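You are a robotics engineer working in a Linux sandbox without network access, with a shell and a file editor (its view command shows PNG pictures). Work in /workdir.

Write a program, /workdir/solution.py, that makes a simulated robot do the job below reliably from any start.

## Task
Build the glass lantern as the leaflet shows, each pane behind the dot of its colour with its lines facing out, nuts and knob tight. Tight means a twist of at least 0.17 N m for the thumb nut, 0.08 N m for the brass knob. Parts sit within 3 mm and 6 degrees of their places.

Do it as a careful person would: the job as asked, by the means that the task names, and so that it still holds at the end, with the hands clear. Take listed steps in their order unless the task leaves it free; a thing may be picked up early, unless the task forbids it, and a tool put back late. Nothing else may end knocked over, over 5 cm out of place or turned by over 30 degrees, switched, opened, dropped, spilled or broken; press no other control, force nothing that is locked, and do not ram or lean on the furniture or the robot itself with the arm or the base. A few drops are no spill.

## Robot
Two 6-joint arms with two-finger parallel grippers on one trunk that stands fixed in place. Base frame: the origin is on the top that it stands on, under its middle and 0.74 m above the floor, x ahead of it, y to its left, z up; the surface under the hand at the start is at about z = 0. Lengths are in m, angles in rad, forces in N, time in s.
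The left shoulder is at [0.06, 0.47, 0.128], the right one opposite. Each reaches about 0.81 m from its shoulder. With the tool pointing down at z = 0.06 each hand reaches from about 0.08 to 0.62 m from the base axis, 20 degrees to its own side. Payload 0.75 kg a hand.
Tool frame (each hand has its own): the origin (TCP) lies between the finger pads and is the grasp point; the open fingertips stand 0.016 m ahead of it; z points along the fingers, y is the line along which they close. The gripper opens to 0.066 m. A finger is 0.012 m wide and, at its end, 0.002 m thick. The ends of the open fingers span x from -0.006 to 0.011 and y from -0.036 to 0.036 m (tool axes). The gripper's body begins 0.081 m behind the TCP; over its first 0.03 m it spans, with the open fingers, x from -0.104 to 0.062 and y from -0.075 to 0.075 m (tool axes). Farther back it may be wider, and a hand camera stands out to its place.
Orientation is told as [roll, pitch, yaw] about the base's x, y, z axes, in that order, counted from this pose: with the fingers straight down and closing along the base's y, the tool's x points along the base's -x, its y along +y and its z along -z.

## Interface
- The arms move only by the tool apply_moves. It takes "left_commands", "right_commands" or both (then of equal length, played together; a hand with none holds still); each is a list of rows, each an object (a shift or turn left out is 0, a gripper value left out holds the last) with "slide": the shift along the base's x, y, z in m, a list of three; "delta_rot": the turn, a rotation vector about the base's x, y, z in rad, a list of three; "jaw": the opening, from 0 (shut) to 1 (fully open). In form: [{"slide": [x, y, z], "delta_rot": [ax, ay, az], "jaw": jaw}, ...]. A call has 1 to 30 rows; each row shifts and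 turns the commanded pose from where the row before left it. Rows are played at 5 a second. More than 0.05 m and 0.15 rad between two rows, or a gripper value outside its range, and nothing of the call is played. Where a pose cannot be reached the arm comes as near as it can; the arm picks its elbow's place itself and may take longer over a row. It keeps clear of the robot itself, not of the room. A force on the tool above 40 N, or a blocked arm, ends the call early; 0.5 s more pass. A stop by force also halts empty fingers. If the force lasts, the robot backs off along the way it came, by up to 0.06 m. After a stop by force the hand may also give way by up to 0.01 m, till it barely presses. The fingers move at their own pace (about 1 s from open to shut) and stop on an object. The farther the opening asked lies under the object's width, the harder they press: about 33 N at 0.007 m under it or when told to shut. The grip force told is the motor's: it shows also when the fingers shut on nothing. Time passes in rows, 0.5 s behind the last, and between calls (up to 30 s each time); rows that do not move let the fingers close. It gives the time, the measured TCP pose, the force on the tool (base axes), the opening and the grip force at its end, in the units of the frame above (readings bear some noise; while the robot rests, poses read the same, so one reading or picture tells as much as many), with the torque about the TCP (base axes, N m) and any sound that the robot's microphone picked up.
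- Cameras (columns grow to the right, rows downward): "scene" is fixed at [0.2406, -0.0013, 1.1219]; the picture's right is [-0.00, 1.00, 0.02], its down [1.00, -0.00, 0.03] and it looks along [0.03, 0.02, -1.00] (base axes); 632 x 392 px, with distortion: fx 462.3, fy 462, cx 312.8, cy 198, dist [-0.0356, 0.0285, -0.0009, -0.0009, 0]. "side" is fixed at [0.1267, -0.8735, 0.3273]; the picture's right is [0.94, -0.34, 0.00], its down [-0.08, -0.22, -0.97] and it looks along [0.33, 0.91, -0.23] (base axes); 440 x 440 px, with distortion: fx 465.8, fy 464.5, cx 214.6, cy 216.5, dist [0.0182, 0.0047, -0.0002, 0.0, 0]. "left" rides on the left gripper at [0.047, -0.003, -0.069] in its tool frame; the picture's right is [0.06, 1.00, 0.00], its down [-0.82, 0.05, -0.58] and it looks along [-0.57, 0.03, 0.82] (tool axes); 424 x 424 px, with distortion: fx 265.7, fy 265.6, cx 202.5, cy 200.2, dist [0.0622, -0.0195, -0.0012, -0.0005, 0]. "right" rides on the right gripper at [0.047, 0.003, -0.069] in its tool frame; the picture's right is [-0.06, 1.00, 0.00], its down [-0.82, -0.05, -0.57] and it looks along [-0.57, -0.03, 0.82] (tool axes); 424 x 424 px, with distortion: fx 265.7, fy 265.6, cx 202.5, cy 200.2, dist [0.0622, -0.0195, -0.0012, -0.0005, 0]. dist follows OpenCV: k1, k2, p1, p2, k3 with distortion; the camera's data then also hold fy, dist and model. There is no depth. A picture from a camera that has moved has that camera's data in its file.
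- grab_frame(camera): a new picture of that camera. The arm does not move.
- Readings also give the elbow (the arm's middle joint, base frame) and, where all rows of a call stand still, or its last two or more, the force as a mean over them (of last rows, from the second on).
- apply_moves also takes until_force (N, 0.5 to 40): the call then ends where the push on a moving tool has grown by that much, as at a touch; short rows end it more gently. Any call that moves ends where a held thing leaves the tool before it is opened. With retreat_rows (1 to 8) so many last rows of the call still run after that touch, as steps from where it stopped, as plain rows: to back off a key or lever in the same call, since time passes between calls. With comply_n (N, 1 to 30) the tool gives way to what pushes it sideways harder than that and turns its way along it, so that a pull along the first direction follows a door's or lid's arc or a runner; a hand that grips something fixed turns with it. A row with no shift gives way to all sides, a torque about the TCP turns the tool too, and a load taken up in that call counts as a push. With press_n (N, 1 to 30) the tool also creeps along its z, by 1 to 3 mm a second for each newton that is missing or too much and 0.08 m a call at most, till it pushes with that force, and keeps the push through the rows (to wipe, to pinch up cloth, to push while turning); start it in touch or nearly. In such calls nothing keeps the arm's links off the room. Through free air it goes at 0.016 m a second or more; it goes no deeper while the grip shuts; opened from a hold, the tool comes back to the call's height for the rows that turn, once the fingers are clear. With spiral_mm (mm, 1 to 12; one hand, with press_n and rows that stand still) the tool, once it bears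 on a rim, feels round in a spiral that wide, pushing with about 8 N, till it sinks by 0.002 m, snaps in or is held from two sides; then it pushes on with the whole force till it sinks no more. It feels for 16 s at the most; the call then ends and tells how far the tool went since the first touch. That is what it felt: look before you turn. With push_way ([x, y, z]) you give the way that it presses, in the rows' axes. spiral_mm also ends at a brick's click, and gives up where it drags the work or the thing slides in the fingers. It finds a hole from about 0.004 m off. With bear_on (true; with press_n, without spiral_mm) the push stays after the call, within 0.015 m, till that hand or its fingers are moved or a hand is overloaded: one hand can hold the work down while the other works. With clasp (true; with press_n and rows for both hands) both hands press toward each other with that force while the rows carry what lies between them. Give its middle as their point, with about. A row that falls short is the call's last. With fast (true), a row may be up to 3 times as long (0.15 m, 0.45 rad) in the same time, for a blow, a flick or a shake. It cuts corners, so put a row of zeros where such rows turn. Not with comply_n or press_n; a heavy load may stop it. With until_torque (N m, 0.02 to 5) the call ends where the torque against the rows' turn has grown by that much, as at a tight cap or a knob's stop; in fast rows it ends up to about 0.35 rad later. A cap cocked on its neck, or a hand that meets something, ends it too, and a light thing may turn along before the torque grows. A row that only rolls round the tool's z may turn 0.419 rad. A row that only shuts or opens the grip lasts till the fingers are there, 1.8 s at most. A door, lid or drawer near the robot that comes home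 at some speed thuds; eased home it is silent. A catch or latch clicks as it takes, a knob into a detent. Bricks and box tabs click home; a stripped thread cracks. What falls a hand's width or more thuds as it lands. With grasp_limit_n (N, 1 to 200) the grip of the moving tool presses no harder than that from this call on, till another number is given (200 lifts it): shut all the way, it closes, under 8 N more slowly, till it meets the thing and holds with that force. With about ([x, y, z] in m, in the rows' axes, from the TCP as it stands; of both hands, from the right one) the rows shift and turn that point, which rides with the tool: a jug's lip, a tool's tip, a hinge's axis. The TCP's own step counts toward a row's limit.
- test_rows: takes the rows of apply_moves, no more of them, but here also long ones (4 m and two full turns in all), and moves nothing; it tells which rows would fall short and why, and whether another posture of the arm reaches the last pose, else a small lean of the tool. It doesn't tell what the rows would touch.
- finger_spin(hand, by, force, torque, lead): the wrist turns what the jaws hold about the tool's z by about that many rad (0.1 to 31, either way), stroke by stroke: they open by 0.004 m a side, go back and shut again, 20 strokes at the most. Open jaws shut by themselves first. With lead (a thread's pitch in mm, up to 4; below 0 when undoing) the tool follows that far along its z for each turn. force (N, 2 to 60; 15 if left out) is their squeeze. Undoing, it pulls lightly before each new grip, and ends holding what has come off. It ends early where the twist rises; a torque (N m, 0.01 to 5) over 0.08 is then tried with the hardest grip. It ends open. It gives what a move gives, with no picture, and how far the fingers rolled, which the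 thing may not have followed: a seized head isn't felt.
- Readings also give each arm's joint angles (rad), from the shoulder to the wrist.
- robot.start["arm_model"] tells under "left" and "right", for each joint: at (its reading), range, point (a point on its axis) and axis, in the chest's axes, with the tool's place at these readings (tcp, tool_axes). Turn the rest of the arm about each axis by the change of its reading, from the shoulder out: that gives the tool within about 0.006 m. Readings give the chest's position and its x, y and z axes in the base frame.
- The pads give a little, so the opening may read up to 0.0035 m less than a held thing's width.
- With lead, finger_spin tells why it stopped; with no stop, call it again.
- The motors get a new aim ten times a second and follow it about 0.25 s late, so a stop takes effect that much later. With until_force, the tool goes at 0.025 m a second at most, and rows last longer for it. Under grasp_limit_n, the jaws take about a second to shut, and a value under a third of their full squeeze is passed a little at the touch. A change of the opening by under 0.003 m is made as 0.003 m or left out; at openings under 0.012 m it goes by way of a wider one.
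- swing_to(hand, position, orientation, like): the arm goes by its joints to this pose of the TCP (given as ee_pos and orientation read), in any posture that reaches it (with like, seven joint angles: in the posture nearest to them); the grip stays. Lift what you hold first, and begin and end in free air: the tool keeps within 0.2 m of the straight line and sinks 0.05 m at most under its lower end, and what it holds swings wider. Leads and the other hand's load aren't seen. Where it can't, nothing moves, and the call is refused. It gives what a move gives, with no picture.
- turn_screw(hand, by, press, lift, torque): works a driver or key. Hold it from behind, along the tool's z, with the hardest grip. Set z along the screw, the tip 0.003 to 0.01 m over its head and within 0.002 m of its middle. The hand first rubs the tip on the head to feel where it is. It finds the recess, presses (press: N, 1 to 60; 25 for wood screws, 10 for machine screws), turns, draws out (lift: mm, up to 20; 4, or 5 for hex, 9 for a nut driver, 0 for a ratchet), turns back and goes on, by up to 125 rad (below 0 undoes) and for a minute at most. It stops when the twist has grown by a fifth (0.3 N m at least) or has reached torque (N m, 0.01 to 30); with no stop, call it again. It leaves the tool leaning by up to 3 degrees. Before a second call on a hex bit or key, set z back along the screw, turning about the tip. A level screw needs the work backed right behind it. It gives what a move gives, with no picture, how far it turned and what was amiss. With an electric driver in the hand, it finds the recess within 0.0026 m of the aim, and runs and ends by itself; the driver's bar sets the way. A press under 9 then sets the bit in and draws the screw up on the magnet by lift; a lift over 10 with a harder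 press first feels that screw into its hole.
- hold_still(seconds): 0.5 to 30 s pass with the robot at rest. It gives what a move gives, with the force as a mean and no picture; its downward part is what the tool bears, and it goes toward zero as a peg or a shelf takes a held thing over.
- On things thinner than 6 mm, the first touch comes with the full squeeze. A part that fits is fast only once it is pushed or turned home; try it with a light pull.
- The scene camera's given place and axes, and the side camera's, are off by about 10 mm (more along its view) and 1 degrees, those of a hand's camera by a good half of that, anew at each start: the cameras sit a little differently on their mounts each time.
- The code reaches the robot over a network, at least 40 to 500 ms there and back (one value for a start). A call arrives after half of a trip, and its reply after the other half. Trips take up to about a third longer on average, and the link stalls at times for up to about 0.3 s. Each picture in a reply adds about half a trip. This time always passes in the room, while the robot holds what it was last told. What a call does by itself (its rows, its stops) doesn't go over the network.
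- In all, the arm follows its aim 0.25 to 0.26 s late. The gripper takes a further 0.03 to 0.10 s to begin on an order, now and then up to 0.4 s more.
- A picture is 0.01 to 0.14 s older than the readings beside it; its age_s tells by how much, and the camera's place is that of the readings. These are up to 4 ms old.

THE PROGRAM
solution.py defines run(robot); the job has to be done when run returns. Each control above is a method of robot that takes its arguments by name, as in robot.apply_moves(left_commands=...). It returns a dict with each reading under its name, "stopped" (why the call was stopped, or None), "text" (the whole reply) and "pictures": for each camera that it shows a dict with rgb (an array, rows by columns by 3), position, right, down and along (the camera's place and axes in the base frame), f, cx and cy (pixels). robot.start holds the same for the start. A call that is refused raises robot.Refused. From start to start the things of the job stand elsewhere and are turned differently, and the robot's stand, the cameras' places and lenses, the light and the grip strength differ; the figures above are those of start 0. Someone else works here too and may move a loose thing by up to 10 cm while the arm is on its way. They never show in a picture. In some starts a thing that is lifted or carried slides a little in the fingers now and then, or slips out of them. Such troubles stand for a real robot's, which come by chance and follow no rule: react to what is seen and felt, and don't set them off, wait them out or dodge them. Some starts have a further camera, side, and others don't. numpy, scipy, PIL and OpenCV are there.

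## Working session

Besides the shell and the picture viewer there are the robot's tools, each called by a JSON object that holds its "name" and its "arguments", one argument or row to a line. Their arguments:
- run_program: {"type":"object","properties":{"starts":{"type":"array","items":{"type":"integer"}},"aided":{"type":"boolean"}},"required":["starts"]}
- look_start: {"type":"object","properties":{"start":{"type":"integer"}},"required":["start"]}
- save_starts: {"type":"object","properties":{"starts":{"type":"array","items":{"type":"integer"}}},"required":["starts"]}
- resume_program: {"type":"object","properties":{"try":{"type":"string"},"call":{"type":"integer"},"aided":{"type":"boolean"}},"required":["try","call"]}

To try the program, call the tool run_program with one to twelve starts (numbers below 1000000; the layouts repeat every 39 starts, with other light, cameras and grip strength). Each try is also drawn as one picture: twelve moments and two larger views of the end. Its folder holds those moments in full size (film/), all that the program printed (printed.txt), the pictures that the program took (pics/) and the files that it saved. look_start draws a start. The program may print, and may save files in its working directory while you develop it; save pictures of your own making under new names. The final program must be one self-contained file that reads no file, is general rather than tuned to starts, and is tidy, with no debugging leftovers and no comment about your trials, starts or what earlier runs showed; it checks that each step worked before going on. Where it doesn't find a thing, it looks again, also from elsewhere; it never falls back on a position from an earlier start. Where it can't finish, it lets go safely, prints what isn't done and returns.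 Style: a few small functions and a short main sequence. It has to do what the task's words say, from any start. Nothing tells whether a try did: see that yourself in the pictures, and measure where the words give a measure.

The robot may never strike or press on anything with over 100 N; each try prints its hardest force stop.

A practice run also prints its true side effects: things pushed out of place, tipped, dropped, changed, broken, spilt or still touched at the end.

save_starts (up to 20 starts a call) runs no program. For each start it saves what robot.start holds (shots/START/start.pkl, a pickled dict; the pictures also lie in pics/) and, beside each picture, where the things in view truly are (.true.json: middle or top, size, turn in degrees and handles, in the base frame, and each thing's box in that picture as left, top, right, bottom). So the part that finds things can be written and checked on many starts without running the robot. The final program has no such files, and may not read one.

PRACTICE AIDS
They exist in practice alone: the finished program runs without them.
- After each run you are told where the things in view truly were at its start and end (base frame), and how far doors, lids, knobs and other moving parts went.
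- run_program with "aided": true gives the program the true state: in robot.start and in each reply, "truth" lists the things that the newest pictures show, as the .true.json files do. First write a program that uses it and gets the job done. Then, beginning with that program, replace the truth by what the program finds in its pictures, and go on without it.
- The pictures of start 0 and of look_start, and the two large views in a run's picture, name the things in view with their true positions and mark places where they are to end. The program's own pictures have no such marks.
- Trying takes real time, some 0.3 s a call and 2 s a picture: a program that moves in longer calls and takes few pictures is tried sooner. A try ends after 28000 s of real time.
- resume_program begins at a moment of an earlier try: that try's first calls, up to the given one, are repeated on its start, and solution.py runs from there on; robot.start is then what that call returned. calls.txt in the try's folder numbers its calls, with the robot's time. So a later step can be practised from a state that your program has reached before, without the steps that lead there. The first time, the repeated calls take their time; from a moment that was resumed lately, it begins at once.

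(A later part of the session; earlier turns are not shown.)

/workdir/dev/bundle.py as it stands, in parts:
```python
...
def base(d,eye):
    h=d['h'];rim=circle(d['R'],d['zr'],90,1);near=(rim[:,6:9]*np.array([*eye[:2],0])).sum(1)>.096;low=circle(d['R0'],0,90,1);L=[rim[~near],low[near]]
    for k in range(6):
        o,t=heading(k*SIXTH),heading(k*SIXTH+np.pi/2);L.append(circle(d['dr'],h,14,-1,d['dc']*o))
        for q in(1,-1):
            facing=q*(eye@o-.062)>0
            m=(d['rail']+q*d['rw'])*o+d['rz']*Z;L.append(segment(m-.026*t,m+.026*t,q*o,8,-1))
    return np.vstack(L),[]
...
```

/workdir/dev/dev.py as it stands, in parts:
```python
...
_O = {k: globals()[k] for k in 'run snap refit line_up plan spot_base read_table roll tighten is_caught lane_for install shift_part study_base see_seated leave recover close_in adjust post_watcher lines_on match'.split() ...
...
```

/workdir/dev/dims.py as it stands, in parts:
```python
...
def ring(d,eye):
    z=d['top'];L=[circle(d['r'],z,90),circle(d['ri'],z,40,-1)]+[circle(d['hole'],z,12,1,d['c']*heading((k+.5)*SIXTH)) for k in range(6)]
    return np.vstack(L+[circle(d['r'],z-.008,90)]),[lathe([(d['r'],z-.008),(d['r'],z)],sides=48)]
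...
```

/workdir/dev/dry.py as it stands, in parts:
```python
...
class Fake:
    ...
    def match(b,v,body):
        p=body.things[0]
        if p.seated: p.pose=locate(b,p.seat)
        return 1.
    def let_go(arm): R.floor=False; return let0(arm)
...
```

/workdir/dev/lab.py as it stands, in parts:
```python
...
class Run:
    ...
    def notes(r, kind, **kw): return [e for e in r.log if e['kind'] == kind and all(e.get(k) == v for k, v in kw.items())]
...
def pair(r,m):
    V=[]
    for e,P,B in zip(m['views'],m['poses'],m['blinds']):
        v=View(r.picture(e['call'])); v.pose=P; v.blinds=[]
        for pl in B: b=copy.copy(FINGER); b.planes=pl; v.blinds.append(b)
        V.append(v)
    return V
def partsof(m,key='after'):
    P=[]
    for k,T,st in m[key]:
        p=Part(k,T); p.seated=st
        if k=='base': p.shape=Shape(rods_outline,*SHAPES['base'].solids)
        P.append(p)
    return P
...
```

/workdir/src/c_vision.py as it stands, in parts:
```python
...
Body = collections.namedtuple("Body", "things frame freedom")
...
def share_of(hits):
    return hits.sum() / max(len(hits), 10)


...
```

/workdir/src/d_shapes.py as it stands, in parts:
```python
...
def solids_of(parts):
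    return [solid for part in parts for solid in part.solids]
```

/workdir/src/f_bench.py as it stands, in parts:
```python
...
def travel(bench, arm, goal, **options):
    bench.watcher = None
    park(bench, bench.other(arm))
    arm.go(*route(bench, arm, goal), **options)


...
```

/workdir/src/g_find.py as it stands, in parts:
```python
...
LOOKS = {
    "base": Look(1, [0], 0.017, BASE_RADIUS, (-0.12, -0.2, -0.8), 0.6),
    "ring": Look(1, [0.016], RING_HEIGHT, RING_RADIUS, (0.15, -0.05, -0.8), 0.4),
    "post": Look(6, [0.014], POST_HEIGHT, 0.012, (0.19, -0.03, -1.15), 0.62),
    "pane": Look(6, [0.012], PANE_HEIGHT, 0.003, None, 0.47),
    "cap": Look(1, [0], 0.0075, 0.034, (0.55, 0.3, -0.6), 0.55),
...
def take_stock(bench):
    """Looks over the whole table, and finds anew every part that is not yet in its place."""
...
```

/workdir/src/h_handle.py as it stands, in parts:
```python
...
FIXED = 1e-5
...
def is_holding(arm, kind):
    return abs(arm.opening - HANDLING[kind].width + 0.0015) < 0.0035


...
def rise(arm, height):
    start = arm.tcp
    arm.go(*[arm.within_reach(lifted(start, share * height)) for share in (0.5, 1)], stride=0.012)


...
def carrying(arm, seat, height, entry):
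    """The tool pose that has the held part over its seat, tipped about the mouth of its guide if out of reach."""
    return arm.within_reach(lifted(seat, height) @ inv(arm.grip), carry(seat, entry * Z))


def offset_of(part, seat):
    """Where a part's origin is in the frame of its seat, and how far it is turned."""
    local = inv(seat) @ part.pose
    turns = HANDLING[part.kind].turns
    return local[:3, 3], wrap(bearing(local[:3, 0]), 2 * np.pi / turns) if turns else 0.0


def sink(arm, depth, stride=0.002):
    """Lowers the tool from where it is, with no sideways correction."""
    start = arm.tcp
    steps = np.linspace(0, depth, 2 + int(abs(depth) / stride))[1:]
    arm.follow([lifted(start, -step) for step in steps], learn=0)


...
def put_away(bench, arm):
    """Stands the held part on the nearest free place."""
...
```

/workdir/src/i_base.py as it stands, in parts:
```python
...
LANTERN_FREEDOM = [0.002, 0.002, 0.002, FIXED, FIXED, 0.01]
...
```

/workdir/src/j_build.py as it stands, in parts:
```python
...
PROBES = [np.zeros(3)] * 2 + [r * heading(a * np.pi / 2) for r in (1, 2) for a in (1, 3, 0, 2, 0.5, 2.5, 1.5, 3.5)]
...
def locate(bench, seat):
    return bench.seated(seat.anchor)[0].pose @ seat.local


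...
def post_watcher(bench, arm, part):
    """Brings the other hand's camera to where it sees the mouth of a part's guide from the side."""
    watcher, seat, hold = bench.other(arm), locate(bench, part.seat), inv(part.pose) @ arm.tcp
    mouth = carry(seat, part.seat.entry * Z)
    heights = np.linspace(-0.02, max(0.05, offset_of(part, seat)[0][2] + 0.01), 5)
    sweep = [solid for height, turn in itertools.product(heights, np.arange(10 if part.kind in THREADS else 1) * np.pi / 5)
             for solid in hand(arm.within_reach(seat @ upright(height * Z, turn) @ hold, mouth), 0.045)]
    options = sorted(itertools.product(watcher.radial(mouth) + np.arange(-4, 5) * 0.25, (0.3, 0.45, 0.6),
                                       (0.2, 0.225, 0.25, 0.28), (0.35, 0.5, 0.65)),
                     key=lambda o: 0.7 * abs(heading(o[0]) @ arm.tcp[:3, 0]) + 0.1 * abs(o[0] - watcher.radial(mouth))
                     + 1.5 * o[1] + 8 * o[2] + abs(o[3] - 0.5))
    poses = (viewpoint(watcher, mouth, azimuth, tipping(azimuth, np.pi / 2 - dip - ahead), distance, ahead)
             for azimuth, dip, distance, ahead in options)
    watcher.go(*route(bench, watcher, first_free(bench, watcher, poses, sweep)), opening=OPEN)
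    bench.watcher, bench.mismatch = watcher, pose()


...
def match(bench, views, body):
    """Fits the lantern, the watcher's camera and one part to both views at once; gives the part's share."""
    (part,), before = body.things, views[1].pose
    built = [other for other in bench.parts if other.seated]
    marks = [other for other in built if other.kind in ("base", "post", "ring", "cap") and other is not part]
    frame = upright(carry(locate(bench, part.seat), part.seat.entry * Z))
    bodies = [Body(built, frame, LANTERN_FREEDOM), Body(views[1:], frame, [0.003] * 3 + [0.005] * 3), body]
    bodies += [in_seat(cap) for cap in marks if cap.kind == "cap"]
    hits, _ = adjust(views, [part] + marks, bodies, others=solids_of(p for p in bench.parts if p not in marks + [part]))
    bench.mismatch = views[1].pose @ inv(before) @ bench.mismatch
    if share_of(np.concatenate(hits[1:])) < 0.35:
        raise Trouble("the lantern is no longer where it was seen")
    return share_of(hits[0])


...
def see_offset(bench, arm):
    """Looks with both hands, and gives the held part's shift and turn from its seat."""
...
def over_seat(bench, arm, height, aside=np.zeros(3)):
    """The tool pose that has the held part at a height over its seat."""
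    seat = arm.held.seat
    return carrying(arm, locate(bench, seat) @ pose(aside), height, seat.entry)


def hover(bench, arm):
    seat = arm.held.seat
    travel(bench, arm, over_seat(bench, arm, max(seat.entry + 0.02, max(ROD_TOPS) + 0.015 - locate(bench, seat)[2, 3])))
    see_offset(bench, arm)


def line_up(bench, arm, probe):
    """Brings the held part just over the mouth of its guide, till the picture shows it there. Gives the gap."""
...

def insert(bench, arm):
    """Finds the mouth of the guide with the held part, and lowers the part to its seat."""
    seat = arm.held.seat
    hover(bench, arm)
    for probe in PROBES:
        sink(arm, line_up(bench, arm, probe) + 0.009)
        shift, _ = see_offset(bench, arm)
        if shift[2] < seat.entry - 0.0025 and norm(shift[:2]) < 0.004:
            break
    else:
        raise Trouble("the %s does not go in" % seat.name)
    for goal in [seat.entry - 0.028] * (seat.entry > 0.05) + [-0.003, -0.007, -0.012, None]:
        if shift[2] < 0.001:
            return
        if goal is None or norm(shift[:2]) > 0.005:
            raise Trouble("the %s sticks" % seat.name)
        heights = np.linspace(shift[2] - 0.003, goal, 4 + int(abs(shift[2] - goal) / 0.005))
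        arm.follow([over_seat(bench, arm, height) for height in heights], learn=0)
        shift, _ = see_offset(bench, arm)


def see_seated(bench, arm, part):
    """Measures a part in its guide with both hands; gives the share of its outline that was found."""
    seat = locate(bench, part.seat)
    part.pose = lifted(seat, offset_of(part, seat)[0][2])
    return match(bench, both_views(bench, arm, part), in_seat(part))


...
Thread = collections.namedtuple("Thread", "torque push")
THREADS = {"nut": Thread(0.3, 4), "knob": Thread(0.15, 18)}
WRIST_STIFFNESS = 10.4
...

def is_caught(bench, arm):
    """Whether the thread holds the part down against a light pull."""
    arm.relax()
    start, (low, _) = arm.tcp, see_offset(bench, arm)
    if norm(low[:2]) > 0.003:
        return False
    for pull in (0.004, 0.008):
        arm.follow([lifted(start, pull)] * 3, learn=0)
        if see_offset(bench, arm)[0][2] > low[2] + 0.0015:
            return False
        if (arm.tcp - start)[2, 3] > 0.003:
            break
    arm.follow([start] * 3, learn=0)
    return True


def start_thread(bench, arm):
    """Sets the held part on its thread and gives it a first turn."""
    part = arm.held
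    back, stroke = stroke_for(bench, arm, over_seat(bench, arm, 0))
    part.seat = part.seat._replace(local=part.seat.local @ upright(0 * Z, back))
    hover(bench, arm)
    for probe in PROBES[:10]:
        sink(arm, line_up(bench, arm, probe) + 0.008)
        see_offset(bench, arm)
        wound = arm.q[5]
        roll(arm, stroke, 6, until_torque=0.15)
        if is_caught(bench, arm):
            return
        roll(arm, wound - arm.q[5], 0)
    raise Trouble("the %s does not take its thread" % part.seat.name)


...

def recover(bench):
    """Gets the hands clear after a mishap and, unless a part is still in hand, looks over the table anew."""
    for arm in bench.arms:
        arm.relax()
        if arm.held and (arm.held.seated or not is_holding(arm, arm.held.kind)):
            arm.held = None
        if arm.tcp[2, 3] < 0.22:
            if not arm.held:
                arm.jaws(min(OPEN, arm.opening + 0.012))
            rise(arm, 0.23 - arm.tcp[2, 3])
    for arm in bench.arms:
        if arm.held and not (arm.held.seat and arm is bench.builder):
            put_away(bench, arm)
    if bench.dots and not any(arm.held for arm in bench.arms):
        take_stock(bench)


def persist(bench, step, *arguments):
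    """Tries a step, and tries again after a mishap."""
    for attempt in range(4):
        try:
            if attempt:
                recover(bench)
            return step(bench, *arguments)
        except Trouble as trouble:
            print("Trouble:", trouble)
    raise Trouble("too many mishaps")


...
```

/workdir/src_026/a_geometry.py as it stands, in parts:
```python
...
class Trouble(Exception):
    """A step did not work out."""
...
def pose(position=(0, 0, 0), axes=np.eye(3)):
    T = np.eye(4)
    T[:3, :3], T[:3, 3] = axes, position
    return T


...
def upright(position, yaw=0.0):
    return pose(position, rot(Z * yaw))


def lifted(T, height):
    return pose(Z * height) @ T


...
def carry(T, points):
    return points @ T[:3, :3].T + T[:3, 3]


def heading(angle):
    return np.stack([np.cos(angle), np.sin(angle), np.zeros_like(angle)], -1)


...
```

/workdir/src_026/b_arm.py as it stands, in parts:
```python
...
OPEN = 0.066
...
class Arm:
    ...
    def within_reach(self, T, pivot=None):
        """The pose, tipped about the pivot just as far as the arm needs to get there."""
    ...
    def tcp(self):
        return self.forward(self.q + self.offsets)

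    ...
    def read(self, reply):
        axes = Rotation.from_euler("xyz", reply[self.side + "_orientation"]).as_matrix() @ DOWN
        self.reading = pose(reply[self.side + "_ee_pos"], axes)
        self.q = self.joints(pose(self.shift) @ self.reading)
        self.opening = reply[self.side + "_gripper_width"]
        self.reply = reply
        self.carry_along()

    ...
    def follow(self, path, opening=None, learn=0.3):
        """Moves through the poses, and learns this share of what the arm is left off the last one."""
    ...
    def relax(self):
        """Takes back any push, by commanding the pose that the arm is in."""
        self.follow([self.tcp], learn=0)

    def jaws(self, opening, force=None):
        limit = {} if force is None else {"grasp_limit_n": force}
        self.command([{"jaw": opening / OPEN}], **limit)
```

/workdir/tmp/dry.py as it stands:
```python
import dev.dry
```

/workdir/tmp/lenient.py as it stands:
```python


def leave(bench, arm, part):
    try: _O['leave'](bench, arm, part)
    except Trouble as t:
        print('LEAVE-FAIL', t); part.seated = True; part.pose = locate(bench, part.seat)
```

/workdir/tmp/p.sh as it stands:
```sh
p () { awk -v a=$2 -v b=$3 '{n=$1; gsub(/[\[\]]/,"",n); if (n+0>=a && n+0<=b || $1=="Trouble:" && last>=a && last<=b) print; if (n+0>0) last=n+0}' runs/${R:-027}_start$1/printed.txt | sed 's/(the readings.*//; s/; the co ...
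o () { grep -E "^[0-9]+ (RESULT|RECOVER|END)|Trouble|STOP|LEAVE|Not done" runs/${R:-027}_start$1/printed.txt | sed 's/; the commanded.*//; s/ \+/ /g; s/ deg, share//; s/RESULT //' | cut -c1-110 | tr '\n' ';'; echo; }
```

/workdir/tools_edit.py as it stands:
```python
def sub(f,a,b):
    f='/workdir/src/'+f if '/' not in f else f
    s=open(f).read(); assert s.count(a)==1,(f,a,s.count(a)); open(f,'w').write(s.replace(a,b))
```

View /workdir/tmp/m1.png

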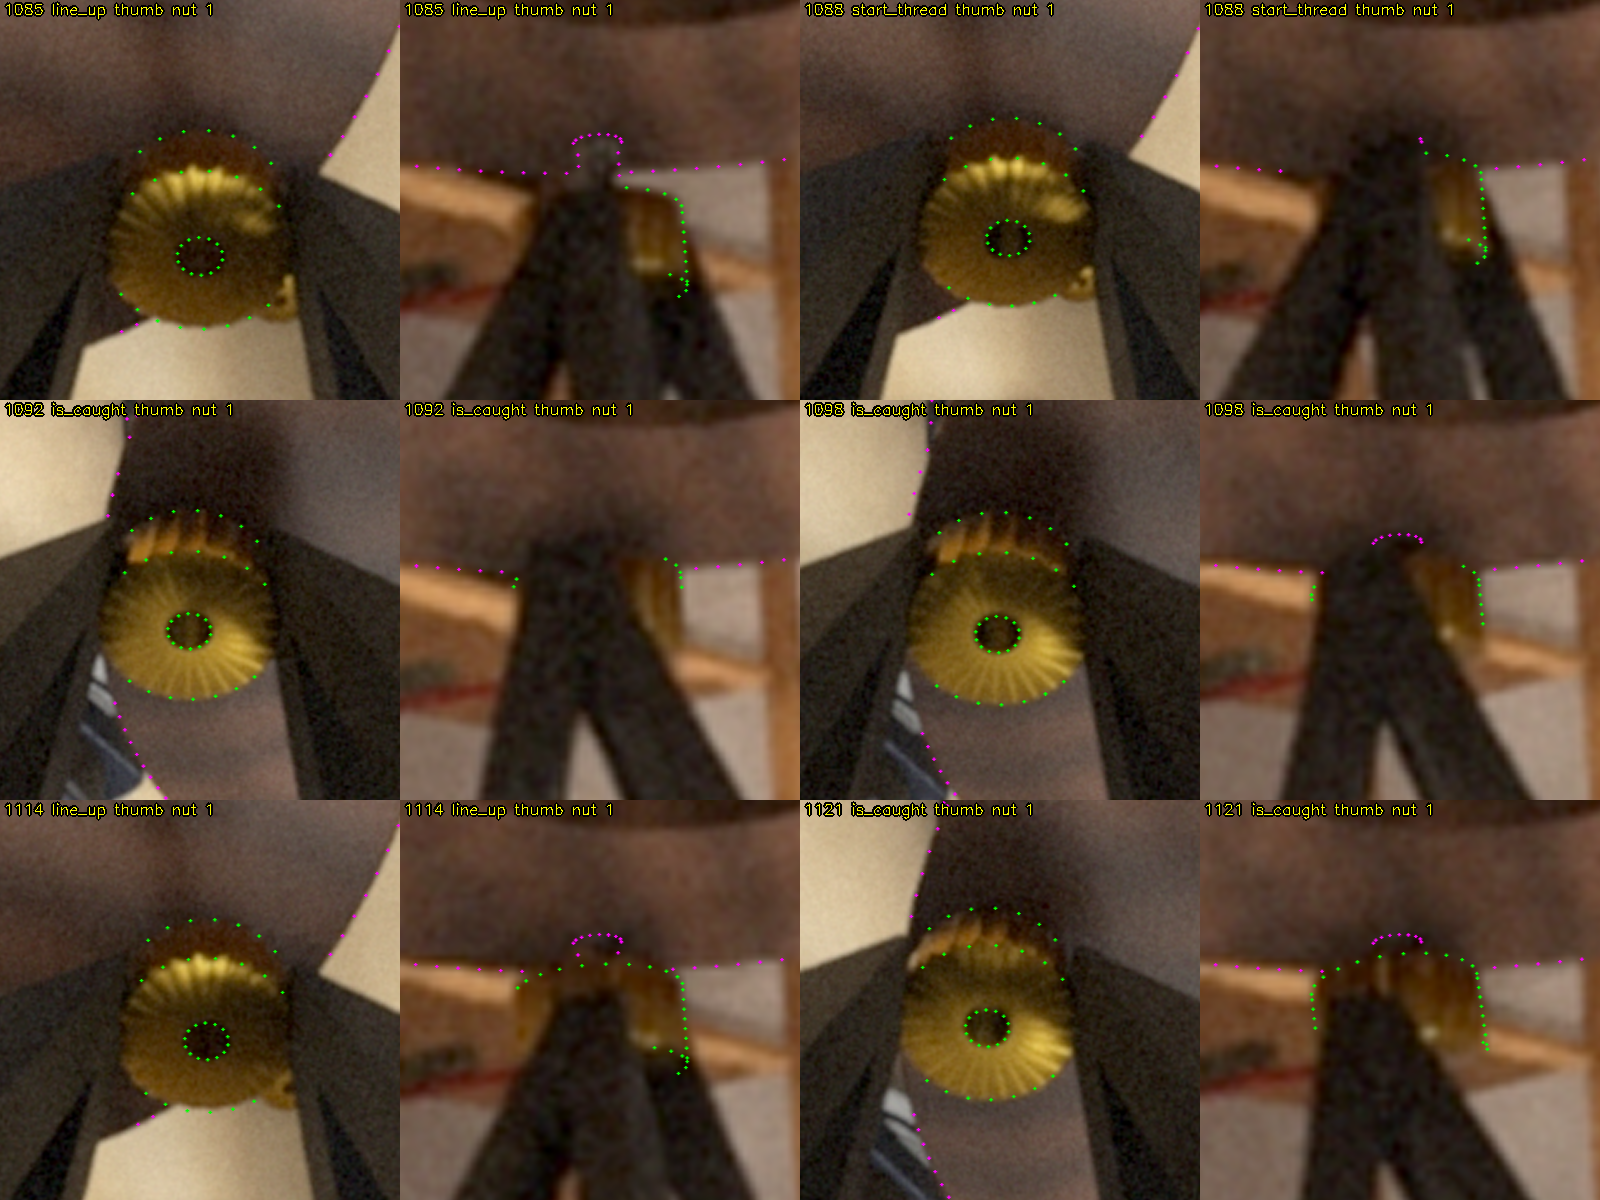

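```bash
cd /workdir; cat > tmp/a.py <<'E'
from dev.lab import *
r=Run('027_start75')
adj=s._O['adjust']
for mode in ('rigid','ring.5','ring1'):
  ringloc=None; print(mode)
  for m in [m for m in r.notes('match') if 1068<m['call']<=1121]:
    P=partsof(m); V=pair(r,m); part=P[m['index']]; base=[p for p in P if p.kind=='base'][0]; ring=[p for p in P if p.kind=='ring'][0]
    loc=inv(base.pose)@m['seat']
    if ringloc is not None: ring.pose=base.pose@ringloc
    built=[p for p in P if p.seated]; marks=[p for p in built if p.kind in('base','post','ring')]
    frame=upright(carry(m['seat'],m['entry']*Z))
    B=[Body(built,frame,LANTERN_FREEDOM),Body(V[1:],frame,[.003]*3+[.005]*3),Body([part],*m['body'])]
    if mode!='rigid': k=float(mode[4:])/1000; B.append(Body([ring],ring.pose,[k,k,k/2,FIXED,FIXED,k*10]))
    adj(V,[part]+marks,B,others=solids_of(p for p in P if p not in marks+[part]))
    ringloc=inv(base.pose)@ring.pose
    print(' ',m['call'],(inv(base.pose@loc)@part.pose)[:3,3].round(4)*1e3,(ringloc[:3,3]*1e3-[0,0,126]).round(1),end=';')
  print()
E
./py tmp/a.py; . tmp/p.sh; p 75 1042 1068 | cut -c1-110
```

```text
rigid
  1082 [-2.5  2.6 33.3] [-0.  0. -0.];  1085 [ 0.4 -0.4 11.1] [-0.  0. -0.];  1088 [1.2 0.4 6.3] [-0.  0. -0.];  1092 [1.8 0.2 5.5] [-0.  0. -0.];  1095 [ 1.5 -0.1  5.9] [-0. -0. -0.];  1098 [ 0.6 -0.4  6.9] [-0.  0. -0.];  1102 [1.6 0.3 7.2] [-0.  0. -0.];  1105 [1.1 0.2 6.4] [-0.  0. -0.];  1108 [1.5 0.2 7.1] [-0.  0. -0.];  1111 [1.5 0.2 6.7] [-0.  0. -0.];  1114 [1.2 0.1 6.6] [-0.  0. -0.];  1117 [1.  0.1 6.5] [-0.  0. -0.];  1121 [2.2 0.2 6. ] [-0.  0. -0.];
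ring.5
  1082 [-2.6  2.8 33.3] [-0.2 -0.1 -0. ];  1085 [ 0.2  0.  11.1] [-0.3 -0.2  0. ];  1088 [0.6 0.8 6.4] [-0.3 -0.5 -0.1];  1092 [0.4 0.4 5.4] [-0.5 -1.3 -0. ];  1095 [0.2 0.3 5.6] [-0.5 -1.5 -0. ];  1098 [-0.8  0.1  6. ] [-0.7 -2.2  0. ];  1102 [-0.1  0.2  6.6] [-0.4 -1.6  0.1];  1105 [-0.3  0.3  6.5] [-0.5 -1.4  0.1];  1108 [0.3 0.3 7.2] [-0.5 -1.2  0.2];  1111 [0.5 0.3 7. ] [-0.4 -1.   0.2];  1114 [0.4 0.1 6.8] [-0.2 -0.8  0.2];  1117 [0.4 0.2 6.7] [-0.3 -0.6  0.2];  1121 [0.9 0.3 6.2] [-0.5 -1.2  0.2];
ring1
  1082 [-2.7  2.7 33.8] [-0.2 -0.2  0.5];  1085 [-0.1 -0.1 12. ] [-0.4 -0.5  0.9];  1088 [0.8 0.4 7.2] [-0.3 -0.5  1. ];  1092 [0.2 0.2 6.7] [-0.5 -1.5  1.2];  1095 [0.2 0.2 6.8] [-0.4 -1.6  1.2];  1098 [-1.4  0.7  7.3] [-1.1 -2.8  1.6];  1102 [0.9 0.5 7.6] [-0.4 -1.5  1.7];  1105 [0.3 0.2 7.7] [-0.3 -0.9  1.3];  1108 [0.7 0.1 8.2] [-0.3 -0.8  1.1];  1111 [0.9 0.4 7.9] [-0.3 -0.6  1.1];  1114 [0.6 0.2 7.7] [-0.3 -0.6  1.1];  1117 [0.5 0.2 7.6] [-0.3 -0.5  1.1];  1121 [0.7 0.2 7.2] [-0.5 -1.4  1.2];
 1044 standing/take ring 0.87 n[154] -0.5 0.1 -0.1 0 0 0
 1046 standing/close_in ring 0.81 n[111] 0.1 -0.4 0.5 0 0 0
 1048 standing/close_in ring 0.84 n[105] 0 -0.4 0.4 0 0 -0.2
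 1049 grip ring opening 0.0564 off 1.0 0.8 2.2 
 1051 held/take ring 0.60 n[86] -2.1 -2.5 -0.7 -0.5 -0.7 -2.0
 1053 WATCH right d 0.224 dip 0.31 skew -0.25 along 0.32 lean 0.77 (3.1s)
 1055 M hover 0.80/275 L 0.74/339 off -2.3 -2.4 35.6 -1.4 tilt 0.8 -0.1 | part -1.6 0.6 1.2
 1058 M line_up 0.80/310 L 0.76/227 off -0.8 -0.2 18.0 0 tilt 0.2 0.1 | part 0 0.1 -0.2
 1058 LINED probe [0. 0.] off [-0.75 -0.17 0.99] turn 0 tilt [0.2 0.1] [-2.9 4.2 -0.3]
 1061 M insert 0.85/279 L 0.73/139 off -0.7 0.5 6.8 0.2 tilt 0 0.2 | part 0.1 0.1 -0.1
 1064 M insert 0.84/314 L 0.72/133 off 0.9 -0.1 -0.2 0 tilt -0.4 0.2 | part 0.3 -0.1 0
 1068 M leave 0.85/385 L 0.69/127 off 0.8 -0.1 -0.3 0 tilt 0 0 | part 0.4 -1.0 -1.0
1068 RESULT top ring [ 0.8 -0.1 -0.3] 0 deg, share 0.85
1068 ---- thumb nut 1
 1068 plan nut left cost 0.50 lean 0.00 q5 0.74 -> -0.04 (0.1s)
 1068 plan nut left cost 0.92 lean 0.00 q5 0.01 -> -0.04 (0.0s)
 1068 plan nut left cost 0.48 lean 0.00 q5 0.11 -> -0.04 (0.1s)
```

```bash
cd /workdir; cat > tmp/e.py <<'E'
from tools_edit import sub
f='src/j_build.py'
sub(f,'''        raise Trouble("the lantern is no longer where it was seen")
    return share_of(hits[0])
''','''        raise Trouble("the lantern is no longer where it was seen")
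    return share_of(hits[0]) if len(hits[0]) > 35 else 1.0
''')
sub(f,'''    """Fits the lantern, the watcher's camera and one part to both views at once; gives the part's share."""''',
'''    """Fits the lantern, the watcher's camera and one part to both views at once.

    Gives the share of the part's outline that was found, or 1 where too little of it can show to doubt it."""''')
sub(f,'''    options = sorted(itertools.product(''','''    across = arm.tcp[:3, 0 if part.kind in ("post", "pane", "ring") else 1]
    options = sorted(itertools.product(''')
sub(f,'0.7 * abs(heading(o[0]) @ arm.tcp[:3, 0])','0.7 * abs(heading(o[0]) @ across)')
s=open(f).read()
a,b=s.index('def insert('),s.index('def see_seated(')
s=s[:a]+'''def lower(bench, arm):
    """Lowers the held part for as long as it follows; tells whether it went into its guide at all."""
    seat, stalls = arm.held.seat, 0
    last = seat.entry
    while stalls < 3:
        shift, _ = see_offset(bench, arm)
        height, shallow = shift[2], seat.entry - shift[2] < 0.015
        if height < min(0.003, seat.entry / 2):
            return True
        if height > last - 0.0025 or norm(shift[:2]) > 0.004:
            if shallow:
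                return False
            stalls += 1
        goal = max(height - (0.02 if shallow or stalls else 1), -0.004 * (1 + stalls))
        heights, last = np.linspace(height - 0.003, goal, 4 + int((height - goal) / 0.005)), height
        arm.follow([over_seat(bench, arm, level) for level in heights], learn=0)
    if last > 0.006:
        raise Trouble("the %s sticks" % seat.name)
    return True


def insert(bench, arm):
    """Finds the mouth of the guide with the held part, and lowers the part to its seat."""
    hover(bench, arm)
    for probe in PROBES:
        sink(arm, line_up(bench, arm, probe) + 0.009)
        if lower(bench, arm):
            return
    raise Trouble("the %s does not go in" % arm.held.seat.name)


'''+s[b:]
s=s.replace('''    part.pose = lifted(seat, offset_of(part, seat)[0][2])
    return match(''','''    part.pose = lifted(seat, np.clip(offset_of(part, seat)[0][2], 0, 0.006 if part.kind in THREADS else 0))
    return match(''')
a,b=s.index('def is_caught('),s.index('def start_thread(')
s=s[:a]+'''def is_caught(bench, arm):
    """Whether the held part is well down on its thread, or else holds against a light pull."""
    arm.relax()
    start, (low, _) = arm.tcp, see_offset(bench, arm)
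    depth = arm.held.seat.entry - low[2]
    if norm(low[:2]) > 0.004 or depth > 0.003:
        return norm(low[:2]) < 0.004
    arm.follow([lifted(start, 0.008)] * 3, learn=0)
    caught = see_offset(bench, arm)[0][2] < low[2] + 0.0035
    arm.follow([start] * 3, learn=0)
    return caught


'''+s[b:]
s=s.replace('''"knob": Thread(0.15, 18)''','''"knob": Thread(0.17, 18)''')
a,b=s.index('def recover('),s.index('def persist(')
s=s[:a]+'''def stayed(bench, arm, part):
    """Whether a part that has left the fingers over its guide now sits in it."""
    if not part.seat or norm(offset_of(part, locate(bench, part.seat))[0][:2]) > 0.01:
        return False
    travel(bench, arm, arm.within_reach(lifted(locate(bench, part.seat), 0.045) @ arm.grip_inverse), opening=0.045)
    return see_seated(bench, arm, part) > LOOKS[part.kind].share


def recover(bench):
    """Gets the hands clear after a mishap and, unless a part is still in hand, looks over the table anew."""
    for arm in bench.arms:
        arm.relax()
        lost = arm.held if arm.held and (arm.held.seated or not is_holding(arm, arm.held.kind)) else None
        if lost:
            let_go(arm)
        elif not arm.held:
            arm.jaws(min(OPEN, arm.opening + 0.012))
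        if arm.tcp[2, 3] < 0.22 and arm is not bench.watcher:
            rise(arm, 0.23 - arm.tcp[2, 3])
        if lost and not lost.seated:
            lost.seated = stayed(bench, arm, lost)
    for arm in bench.arms:
        if arm.held and not (arm.held.seat and arm is bench.builder):
            put_away(bench, arm)
    if bench.dots and not any(arm.held for arm in bench.arms):
        take_stock(bench)


'''.replace('arm.grip_inverse','inv(arm.grip)')+s[b:]
open(f,'w').write(s)
E
./py tmp/e.py; ./build.sh dev/hooks.py dev/dev.py tmp/lenient.py; ./py tmp/dry.py 3 4
```

```text
2042 solution.py
3 | 13s | missing {} | 0 SHIFTED nut [0.236 0.15 ] [0.11  0.068] | 0 SHIFTED nut [0.165 0.259] [0.11  0.068] | calls 940 rows 6098
4 | 14s | missing {} | 0 SHIFTED cup [0.165 0.074] [0.526 0.228] | 0 SHIFTED knob [ 0.653 -0.436] [ 0.334 -0.012] | calls 972 rows 6146
```

{"name": "run_program", "arguments": {
  "starts": [43,76,67,80,75,48]
}}

```text
start 43: the program ran to its end; ended at 2156 s after 1200 calls; force stops 0; side effects: none; picture: runs/028_start43/film.png
truly, at the start (base frame, m): slate lantern base middle [0.395, 0.058, 0.072], turned -108.0 degrees; grooved post middle [0.212, 0.364, 0.067], turned 5.0 degrees; grooved post middle [0.218, 0.3, 0.067], turned 5.0 degrees; grooved post middle [0.223, 0.235, 0.067], turned 5.0 degrees; grooved post middle [0.272, 0.37, 0.067], turned 5.0 degrees; grooved post middle [0.277, 0.305, 0.067], turned 5.0 degrees; grooved post middle [0.283, 0.24, 0.067], turned 5.0 degrees; red pane middle [0.178, -0.236, 0.062], turned 160.0 degrees; orange pane middle [0.219, -0.124, 0.062], turned 160.0 degrees; yellow pane middle [0.151, -0.311, 0.062], turned 160.0 degrees; green pane middle [0.206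, -0.161, 0.062], turned 160.0 degrees; blue pane middle [0.164, -0.274, 0.062], turned 160.0 degrees; purple pane middle [0.192, -0.199, 0.062], turned 160.0 degrees; glass candle cup middle [0.165, 0.074, 0.016], turned 27.0 degrees; votive candle middle [0.449, -0.302, 0.025], turned 121.0 degrees; top ring middle [0.531, 0.431, 0.02], turned -86.0 degrees
truly, at the end (base frame, m): slate lantern base middle [0.188, 0.006, 0.072], turned -110.0 degrees; grooved post middle [0.164, -0.061, 0.073], turned -108.0 degrees; grooved post middle [0.118, -0.005, 0.073], turned -171.0 degrees; grooved post middle [0.142, 0.061, 0.073], turned 132.0 degrees; grooved post middle [0.234, -0.048, 0.073], turned -50.0 degrees; grooved post middle [0.259, 0.019, 0.073], turned 11.0 degrees; grooved post middle [0.213, 0.074, 0.073], turned 69.0 degrees; red pane middle [0.13, 0.028, 0.075], turned -110.0 degrees; orange pane middle [0.14, -0.033, 0.075], turned -50.0 degrees; yellow pane middle [0.199, -0.054, 0.075], turned 10.0 degrees; green pane middle [0.246, -0.015, 0.075], turned 69.0 degrees; blue pane middle [0.236, 0.046, 0.075], turned 131.0 degrees; purple pane middle [0.176, 0.068, 0.075], turned -170.0 degrees; glass candle cup middle [0.188, 0.007, 0.036], turned -7.0 degrees; votive candle middle [0.188, 0.007, 0.05], turned -169.0 degrees; top ring middle [0.188, 0.007, 0.13], turned -110.0 degrees
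off -0.4 -0.5 -1.3 0.0 tilt -0.0 0.0 | part 0.6 -0.6 -1.0 | base -0.5 -1.0 0.4 -0.5 | cam 0.6 1.8 -2.0
Trouble: the lantern is no longer where it was seen
1042 RECOVER
1114 STOCK complete 6s cap(453,-162,2) nut(164,237,14) nut(141,369,13) knob(562,-200,2)
1114 ---- thumb nut 1
  1118 WATCH right d 0.251 dip 0.29 skew -0.00 along -0.98 lean 0.77 (2.3s)
  1120 M fasten 0.33/98 L 0.14/330 off -0.4 -1.0 -2.2 0.0 tilt -0.0 0.0 | part 1.4 0.6 -2.4 | base -0.2 -0.1 -0.2 -0.6 | cam 0.5 0.3 -1.3
Trouble: the lantern is no longer where it was seen
1120 RECOVER
1192 STOCK complete 6s cap(454,-162,1) nut(141,369,13) nut(164,236,14) knob(562,-200,4)
1192 ---- thumb nut 1
  1196 WATCH right d 0.250 dip 0.29 skew -0.01 along -0.98 lean 0.77 (2.1s)
  1198 M fasten 0.40/79 L 0.15/324 off -0.3 -0.5 -3.2 0.0 tilt 0.0 0.0 | part 1.1 -0.0 -2.8 | base 0.2 -0.3 0.4 -0.4 | cam 0.7 0.4 -1.3
Trouble: the lantern is no longer where it was seen
Not done: thumb nut 1, thumb nut 2, thumb nut 3, cap, knob
1200 END

start 76: the program ran to its end; ended at 1437 s after 783 calls; force stops 4, the hardest at 41 N; side effects: none; picture: runs/028_start76/film.png
truly, at the start (base frame, m): slate lantern base middle [0.307, -0.063, 0.072], turned -175.0 degrees; grooved post middle [0.258, 0.313, 0.067], turned 18.0 degrees; grooved post middle [0.278, 0.251, 0.067], turned 18.0 degrees; grooved post middle [0.297, 0.189, 0.067], turned 18.0 degrees; grooved post middle [0.315, 0.331, 0.067], turned 18.0 degrees; grooved post middle [0.335, 0.269, 0.067], turned 18.0 degrees; grooved post middle [0.354, 0.208, 0.067], turned 18.0 degrees; red pane middle [0.271, -0.325, 0.062], turned 143.0 degrees; orange pane middle [0.343, -0.228, 0.062], turned 143.0 degrees; yellow pane middle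 [0.224, -0.389, 0.062], turned 143.0 degrees; green pane middle [0.319, -0.261, 0.062], turned 143.0 degrees; blue pane middle [0.247, -0.357, 0.062], turned 143.0 degrees; purple pane middle [0.295, -0.293, 0.062], turned 143.0 degrees; glass candle cup middle [0.192, -0.513, 0.016], turned -148.0 degrees; votive candle middle [0.627, -0.364, 0.025], turned -161.0 degrees; top ring middle [0.524, 0.285, 0.02], turned -108.0 degrees
truly, at the end (base frame, m): slate lantern base middle [0.229, -0.04, 0.072], turned 171.0 degrees; grooved post middle [0.301, -0.051, 0.073], turned -11.0 degrees; grooved post middle [0.255, -0.106, 0.073], turned -70.0 degrees; grooved post middle [0.184, -0.095, 0.073], turned -130.0 degrees; grooved post middle [0.276, 0.016, 0.073], turned 50.0 degrees; grooved post middle [0.158, -0.028, 0.073], turned 172.0 degrees; grooved post middle [0.204, 0.028, 0.073], turned 112.0 degrees; red pane middle [0.241, 0.023, 0.075], turned 171.0 degrees; orange pane middle [0.181, 0.0, 0.075], turned -130.0 degrees; yellow pane middle [0.113, -0.237, 0.029], turned 23.0 degrees; green pane middle [0.317, -0.263, 0.062], turned 143.0 degrees; blue pane middle [0.278, -0.078, 0.075], turned 50.0 degrees; purple pane middle [0.288, -0.018, 0.075], turned 111.0 degrees; glass candle cup middle [0.229, -0.04, 0.036], turned 8.0 degrees; votive candle middle [0.23, -0.039, 0.05], turned 71.0 degrees; top ring middle [0.524, 0.285, 0.02], turned -108.0 degrees
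4 0.6 | part -0.1 0.3 -0.3 | base -0.0 -0.0 -0.0 0.0 | cam -0.0 -0.1 -0.0
  700 M line_up 0.48/99 L 0.88/776 off 5.3 -0.0 122.6 0.2 tilt 3.4 -0.4 | part -0.1 0.4 -1.8 | base -0.2 -0.1 0.4 0.1 | cam -0.1 0.2 0.2
  [701] STOP apply_moves stopped in row 6 (right hand): the force on the tool passed its limit at 40 N (the readings are from after the stop); the commanded pose is now the measured one
Trouble: stopped in row 6 (right hand): the force on the tool passed its limit at 40 N (the readings are from after the stop); the commanded pose is now the measured one
Not done: yellow pane, green pane, top ring, thumb nut 1, thumb nut 2, thumb nut 3, cap, knob
  704 fit held/set_down pane 0.65 n[36] -0.0 -0.7 0.1 -0.3 -0.0 0.1
  709 fit standing/set_down pane 0.32 n[96] -2.9 -2.7 -5.0 0.0 0.0 4.4
Trouble: the pane did not stay where it was set down
709 RECOVER
781 STOCK {'pane': -1} 10s ring(520,290,16) cap(570,-459,-1) nut(338,101,0) nut(222,236,14) nut(203,293,14) knob(492,-373,-1)
783 END

start 67: the program ran to its end; ended at 3033 s after 1665 calls; force stops 0; side effects: none; picture: runs/028_start67/film.png
truly, at the start (base frame, m): slate lantern base middle [0.371, -0.05, 0.072], turned 176.0 degrees; grooved post middle [0.26, 0.289, 0.067], turned -2.0 degrees; grooved post middle [0.258, 0.224, 0.067], turned -2.0 degrees; grooved post middle [0.256, 0.159, 0.067], turned -2.0 degrees; grooved post middle [0.32, 0.287, 0.067], turned -2.0 degrees; grooved post middle [0.318, 0.222, 0.067], turned -2.0 degrees; grooved post middle [0.316, 0.157, 0.067], turned -2.0 degrees; red pane middle [0.4, -0.33, 0.062], turned -171.0 degrees; orange pane middle [0.381, -0.211, 0.062], turned -171.0 degrees; yellow pane middle [0.412, -0.409, 0.062],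 turned -171.0 degrees; green pane middle [0.387, -0.251, 0.062], turned -171.0 degrees; blue pane middle [0.406, -0.369, 0.062], turned -171.0 degrees; purple pane middle [0.393, -0.29, 0.062], turned -171.0 degrees; glass candle cup middle [0.211, -0.115, 0.016], turned 117.0 degrees; votive candle middle [0.509, -0.229, 0.025], turned 50.0 degrees; top ring middle [0.562, 0.3, 0.02], turned -65.0 degrees
truly, at the end (base frame, m): slate lantern base middle [0.226, -0.061, 0.072], turned 157.0 degrees; grooved post middle [0.292, -0.089, 0.073], turned -22.0 degrees; grooved post middle [0.217, 0.011, 0.073], turned 97.0 degrees; grooved post middle [0.169, -0.105, 0.073], turned -141.0 degrees; grooved post middle [0.284, -0.017, 0.073], turned 36.0 degrees; grooved post middle [0.16, -0.033, 0.073], turned 157.0 degrees; grooved post middle [0.235, -0.132, 0.073], turned -86.0 degrees; red pane middle [0.251, -0.003, 0.075], turned 158.0 degrees; orange pane middle [0.189, -0.011, 0.075], turned -143.0 degrees; yellow pane middle [0.165, -0.068, 0.075], turned -83.0 degrees; green pane middle [0.202, -0.118, 0.075], turned -23.0 degrees; blue pane middle [0.264, -0.111, 0.075], turned 37.0 degrees; purple pane middle [0.288, -0.053, 0.075], turned 97.0 degrees; glass candle cup middle [0.226, -0.061, 0.036], turned 37.0 degrees; votive candle middle [0.227, -0.06, 0.05], turned 73.0 degrees; top ring middle [0.226, -0.061, 0.13], turned -83.0 degrees
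H left d 0.250 dip 0.29 skew -1.00 along -0.96 lean 0.91 (2.8s)
  1508 M fasten 0.28/129 L 0.21/267 off -0.1 0.3 2.1 0.0 tilt 0.0 0.0 | part -0.1 0.7 -0.0 | base -0.4 0.3 1.0 0.0 | cam -2.6 -1.8 -1.8
Trouble: the lantern is no longer where it was seen
1508 RECOVER
1581 STOCK complete 4s cap(605,-361,0) knob(504,-406,0)
1581 ---- thumb nut 3
  1583 WATCH left d 0.250 dip 0.30 skew -0.99 along -0.96 lean 0.91 (2.9s)
  1585 M fasten 0.27/129 L 0.23/279 off -0.7 0.5 1.2 0.0 tilt -0.0 -0.0 | part 0.6 0.6 -1.0 | base 0.3 -0.3 -0.1 0.2 | cam 0.5 1.5 -1.7
Trouble: the lantern is no longer where it was seen
1585 RECOVER
1658 STOCK complete 5s cap(605,-361,0) knob(504,-406,-1)
1658 ---- thumb nut 3
  1660 WATCH left d 0.249 dip 0.29 skew -1.01 along -0.96 lean 0.91 (2.6s)
  1662 M fasten 0.28/129 L 0.20/273 off -0.3 0.3 1.5 0.0 tilt 0.0 0.0 | part 0.2 0.5 1.1 | base 0.1 0.0 0.8 -0.0 | cam 0.7 1.2 -0.6
Trouble: the lantern is no longer where it was seen
Not done: thumb nut 3, cap, knob
1665 END

start 80: the program ran to its end; ended at 3367 s after 1847 calls; force stops 9, the hardest at 40 N; side effects: none; picture: runs/028_start80/film.png
truly, at the start (base frame, m): slate lantern base middle [0.374, 0.027, 0.072], turned 104.0 degrees; grooved post middle [0.268, 0.34, 0.067], turned 9.0 degrees; grooved post middle [0.277, 0.276, 0.067], turned 9.0 degrees; grooved post middle [0.287, 0.212, 0.067], turned 9.0 degrees; grooved post middle [0.327, 0.35, 0.067], turned 9.0 degrees; grooved post middle [0.337, 0.285, 0.067], turned 9.0 degrees; grooved post middle [0.346, 0.221, 0.067], turned 9.0 degrees; red pane middle [0.302, -0.329, 0.062], turned 163.0 degrees; orange pane middle [0.338, -0.214, 0.062], turned 163.0 degrees; yellow pane middle [0.279,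 -0.405, 0.062], turned 163.0 degrees; green pane middle [0.326, -0.253, 0.062], turned 163.0 degrees; blue pane middle [0.291, -0.367, 0.062], turned 163.0 degrees; purple pane middle [0.314, -0.291, 0.062], turned 163.0 degrees; glass candle cup middle [0.172, -0.188, 0.016], turned 38.0 degrees; votive candle middle [0.452, -0.258, 0.025], turned -65.0 degrees; top ring middle [0.528, 0.345, 0.02], turned -108.0 degrees
truly, at the end (base frame, m): slate lantern base middle [0.233, -0.049, 0.072], turned 76.0 degrees; grooved post middle [0.216, -0.118, 0.073], turned -104.0 degrees; grooved post middle [0.251, 0.021, 0.073], turned 75.0 degrees; grooved post middle [0.182, 0.001, 0.073], turned 137.0 degrees; grooved post middle [0.285, -0.099, 0.073], turned -45.0 degrees; grooved post middle [0.302, -0.029, 0.073], turned 16.0 degrees; grooved post middle [0.165, -0.07, 0.073], turned -161.0 degrees; red pane middle [0.293, -0.064, 0.075], turned 77.0 degrees; orange pane middle [0.277, -0.004, 0.075], turned 136.0 degrees; yellow pane middle [0.215, 0.01, 0.075], turned -164.0 degrees; green pane middle [0.173, -0.035, 0.075], turned -104.0 degrees; blue pane middle [0.191, -0.094, 0.075], turned -44.0 degrees; purple pane middle [0.25, -0.108, 0.075], turned 16.0 degrees; votive candle middle [0.234, -0.048, 0.05], turned -33.0 degrees; top ring middle [0.233, -0.049, 0.13], turned -163.0 degrees; copper cowl middle [0.233, -0.05, 0.149], turned 160.0 degrees
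e commanded pose is now the measured one
  1817 roll 0.00 did -0.01 moved [ 0.1  0.  -0.1] torque 0.00 [-1.2  0.3  0.1] 0.0238
  1829 TIGHT False turned 0.195 torque 0.06 [-0.4 -1.7  1. ]
  1834 M close_in 0.74/137 L 0.90/364 off 0.2 -0.2 0.6 0.0 tilt 0.0 0.0 | part -0.5 0.1 0.7 | base -0.1 -0.2 0.0 -0.0 | cam -0.1 -0.1 0.0
  1835 grip knob opening 0.0238 off 0.0 0.7 0.3 h 0.6
  [1836] STOP apply_moves stopped in row 4 (right hand): the force on the tool passed its limit at 40 N (the readings are from after the stop); the commanded pose is now the measured one
  1836 roll 5.40 did 0.03 moved [-1.2  0.  -3.2] torque -0.08 [ -5.  -10.7  -1.7] 0.0235
  1837 roll 0.00 did -0.00 moved [ 0.1 -0.5 -0.8] torque -0.06 [ 1.6  9.8 32.5] 0.0235
  1839 TIGHT True turned 0.024 torque 0.18 [ 1.1  4.3 29.7]
  1844 M leave 0.82/133 L 0.92/402 off 0.4 0.2 0.4 0.0 tilt 0.0 -0.0 | part -0.3 -0.8 0.2 | base 0.1 -0.5 -0.3 -0.1 | cam 0.1 -0.3 -0.3
1844 RESULT knob [0.4 0.2 0.4] 0.0 deg, share 0.82
1847 END

start 75: the program ran to its end; ended at 2278 s after 1271 calls; force stops 3, the hardest at 40 N; side effects: none; picture: runs/028_start75/film.png
truly, at the start (base frame, m): slate lantern base middle [0.3, 0.05, 0.072], turned -90.0 degrees; grooved post middle [0.251, 0.42, 0.067], turned -7.0 degrees; grooved post middle [0.243, 0.356, 0.067], turned -7.0 degrees; grooved post middle [0.235, 0.291, 0.067], turned -7.0 degrees; grooved post middle [0.311, 0.413, 0.067], turned -7.0 degrees; grooved post middle [0.303, 0.349, 0.067], turned -7.0 degrees; grooved post middle [0.295, 0.284, 0.067], turned -7.0 degrees; red pane middle [0.166, -0.233, 0.062], turned 158.0 degrees; orange pane middle [0.212, -0.122, 0.062], turned 158.0 degrees; yellow pane middle [0.136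, -0.307, 0.062], turned 158.0 degrees; green pane middle [0.197, -0.159, 0.062], turned 158.0 degrees; blue pane middle [0.151, -0.27, 0.062], turned 158.0 degrees; purple pane middle [0.182, -0.196, 0.062], turned 158.0 degrees; glass candle cup middle [0.412, -0.31, 0.016], turned -90.0 degrees; votive candle middle [0.402, -0.107, 0.025], turned -44.0 degrees; top ring middle [0.568, 0.36, 0.02], turned -70.0 degrees
truly, at the end (base frame, m): slate lantern base middle [0.186, 0.008, 0.072], turned -109.0 degrees; grooved post middle [0.233, -0.046, 0.073], turned -48.0 degrees; grooved post middle [0.257, 0.022, 0.073], turned 10.0 degrees; grooved post middle [0.163, -0.061, 0.073], turned -109.0 degrees; grooved post middle [0.139, 0.062, 0.073], turned 129.0 degrees; grooved post middle [0.208, 0.076, 0.073], turned 76.0 degrees; grooved post middle [0.115, -0.006, 0.073], turned -171.0 degrees; red pane middle [0.164, -0.237, 0.062], turned 160.0 degrees; orange pane middle [0.206, -0.125, 0.062], turned 159.0 degrees; yellow pane middle [0.136, -0.312, 0.062], turned 160.0 degrees; green pane middle [0.192, -0.162, 0.062], turned 159.0 degrees; blue pane middle [0.434, -0.032, 0.003], turned 155.0 degrees; purple pane middle [0.178, -0.2, 0.062], turned 160.0 degrees; glass candle cup middle [0.186, 0.007, 0.036], turned -49.0 degrees; votive candle middle [0.186, 0.008, 0.05], turned 12.0 degrees; top ring middle [0.568, 0.36, 0.02], turned -70.0 degrees
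 -0.0 | cam -0.2 -0.4 0.4
  1188 M line_up 0.60/122 L 0.72/996 off -0.4 0.3 109.0 2.4 tilt 23.8 -7.8 | part -0.1 0.3 0.3 | base -0.1 0.1 0.0 -0.0 | cam 0.1 0.3 0.2
  [1189] STOP apply_moves stopped in row 6 (right hand): the force on the tool passed its limit at 40 N (the readings are from after the stop); the commanded pose is now the measured one
Trouble: stopped in row 6 (right hand): the force on the tool passed its limit at 40 N (the readings are from after the stop); the commanded pose is now the measured one
Not done: blue pane, purple pane, red pane, orange pane, yellow pane, green pane, top ring, thumb nut 1, thumb nut 2, thumb nut 3, cap, knob
  1192 fit held/set_down pane 0.98 n[43] -0.2 -0.6 1.0 -0.2 0.1 -0.1
  1197 fit standing/set_down pane 0.06 n[71] -0.0 -0.0 0.1 0.0 0.0 -0.6
Trouble: the pane did not stay where it was set down
1197 RECOVER
1269 STOCK {'pane': -1, 'nut': -1} 11s ring(571,358,15) cap(502,-326,2) nut(199,434,13) nut(191,362,14) knob(357,-207,0)
1271 END

start 48: the program ran to its end; ended at 2408 s after 1307 calls; force stops 0; side effects: none; picture: runs/028_start48/film.png
truly, at the start (base frame, m): slate lantern base middle [0.376, 0.042, 0.072], turned -110.0 degrees; grooved post middle [0.276, 0.39, 0.067], turned -2.0 degrees; grooved post middle [0.274, 0.325, 0.067], turned -2.0 degrees; grooved post middle [0.272, 0.26, 0.067], turned -2.0 degrees; grooved post middle [0.336, 0.388, 0.067], turned -2.0 degrees; grooved post middle [0.334, 0.323, 0.067], turned -2.0 degrees; grooved post middle [0.332, 0.258, 0.067], turned -2.0 degrees; red pane middle [0.259, -0.266, 0.062], turned -146.0 degrees; orange pane middle [0.192, -0.167, 0.062], turned -146.0 degrees; yellow pane middle [0.304, -0.332, 0.062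], turned -146.0 degrees; green pane middle [0.214, -0.2, 0.062], turned -146.0 degrees; blue pane middle [0.281, -0.299, 0.062], turned -146.0 degrees; purple pane middle [0.237, -0.233, 0.062], turned -146.0 degrees; glass candle cup middle [0.58, -0.225, 0.016], turned 72.0 degrees; votive candle middle [0.185, 0.017, 0.025], turned -47.0 degrees; top ring middle [0.554, 0.394, 0.02], turned -100.0 degrees
truly, at the end (base frame, m): slate lantern base middle [0.144, -0.024, 0.072], turned -96.0 degrees; grooved post middle [0.152, 0.047, 0.073], turned 85.0 degrees; grooved post middle [0.079, -0.054, 0.073], turned -156.0 degrees; grooved post middle [0.137, -0.096, 0.073], turned -93.0 degrees; grooved post middle [0.086, 0.018, 0.073], turned 144.0 degrees; grooved post middle [0.202, -0.067, 0.073], turned -37.0 degrees; grooved post middle [0.21, 0.005, 0.073], turned 26.0 degrees; red pane middle [0.083, -0.017, 0.075], turned -95.0 degrees; orange pane middle [0.107, -0.074, 0.075], turned -36.0 degrees; yellow pane middle [0.169, -0.081, 0.075], turned 24.0 degrees; green pane middle [0.206, -0.032, 0.075], turned 83.0 degrees; blue pane middle [0.18, 0.026, 0.075], turned 144.0 degrees; purple pane middle [0.119, 0.033, 0.075], turned -156.0 degrees; glass candle cup middle [0.144, -0.023, 0.036], turned 52.0 degrees; votive candle middle [0.144, -0.024, 0.05], turned -37.0 degrees; top ring middle [0.144, -0.024, 0.13], turned -156.0 degrees
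ff 0.1 0.3 1.6 0.0 tilt -0.0 -0.0 | part -1.7 -1.0 -1.1 | base -1.0 -0.5 -1.8 0.5 | cam 0.3 -0.6 -0.5
Trouble: the lantern is no longer where it was seen
1149 RECOVER
1221 STOCK complete 6s cap(461,-137,-1) nut(253,195,0) nut(212,377,15) knob(404,-280,0)
1221 ---- thumb nut 1
  1225 WATCH right d 0.225 dip 0.30 skew -0.00 along -0.99 lean 0.91 (2.0s)
  1227 M fasten 0.17/129 L 0.24/293 off 0.2 0.3 1.4 0.0 tilt -0.0 -0.0 | part -1.2 -0.1 -0.6 | base -0.4 0.5 -0.4 0.6 | cam 0.7 -0.9 0.2
Trouble: the lantern is no longer where it was seen
1227 RECOVER
1299 STOCK complete 5s cap(460,-137,0) nut(253,196,1) nut(212,377,14) knob(403,-280,-2)
1299 ---- thumb nut 1
  1303 WATCH right d 0.224 dip 0.30 skew -0.00 along -0.99 lean 0.92 (2.0s)
  1305 M fasten 0.15/129 L 0.28/292 off 0.3 0.4 1.4 0.0 tilt -0.0 -0.0 | part -0.5 -1.0 -1.4 | base 0.0 -1.0 -1.4 0.1 | cam 1.2 -0.4 -1.7
Trouble: the lantern is no longer where it was seen
Not done: thumb nut 1, thumb nut 2, thumb nut 3, cap, knob
1307 END
```

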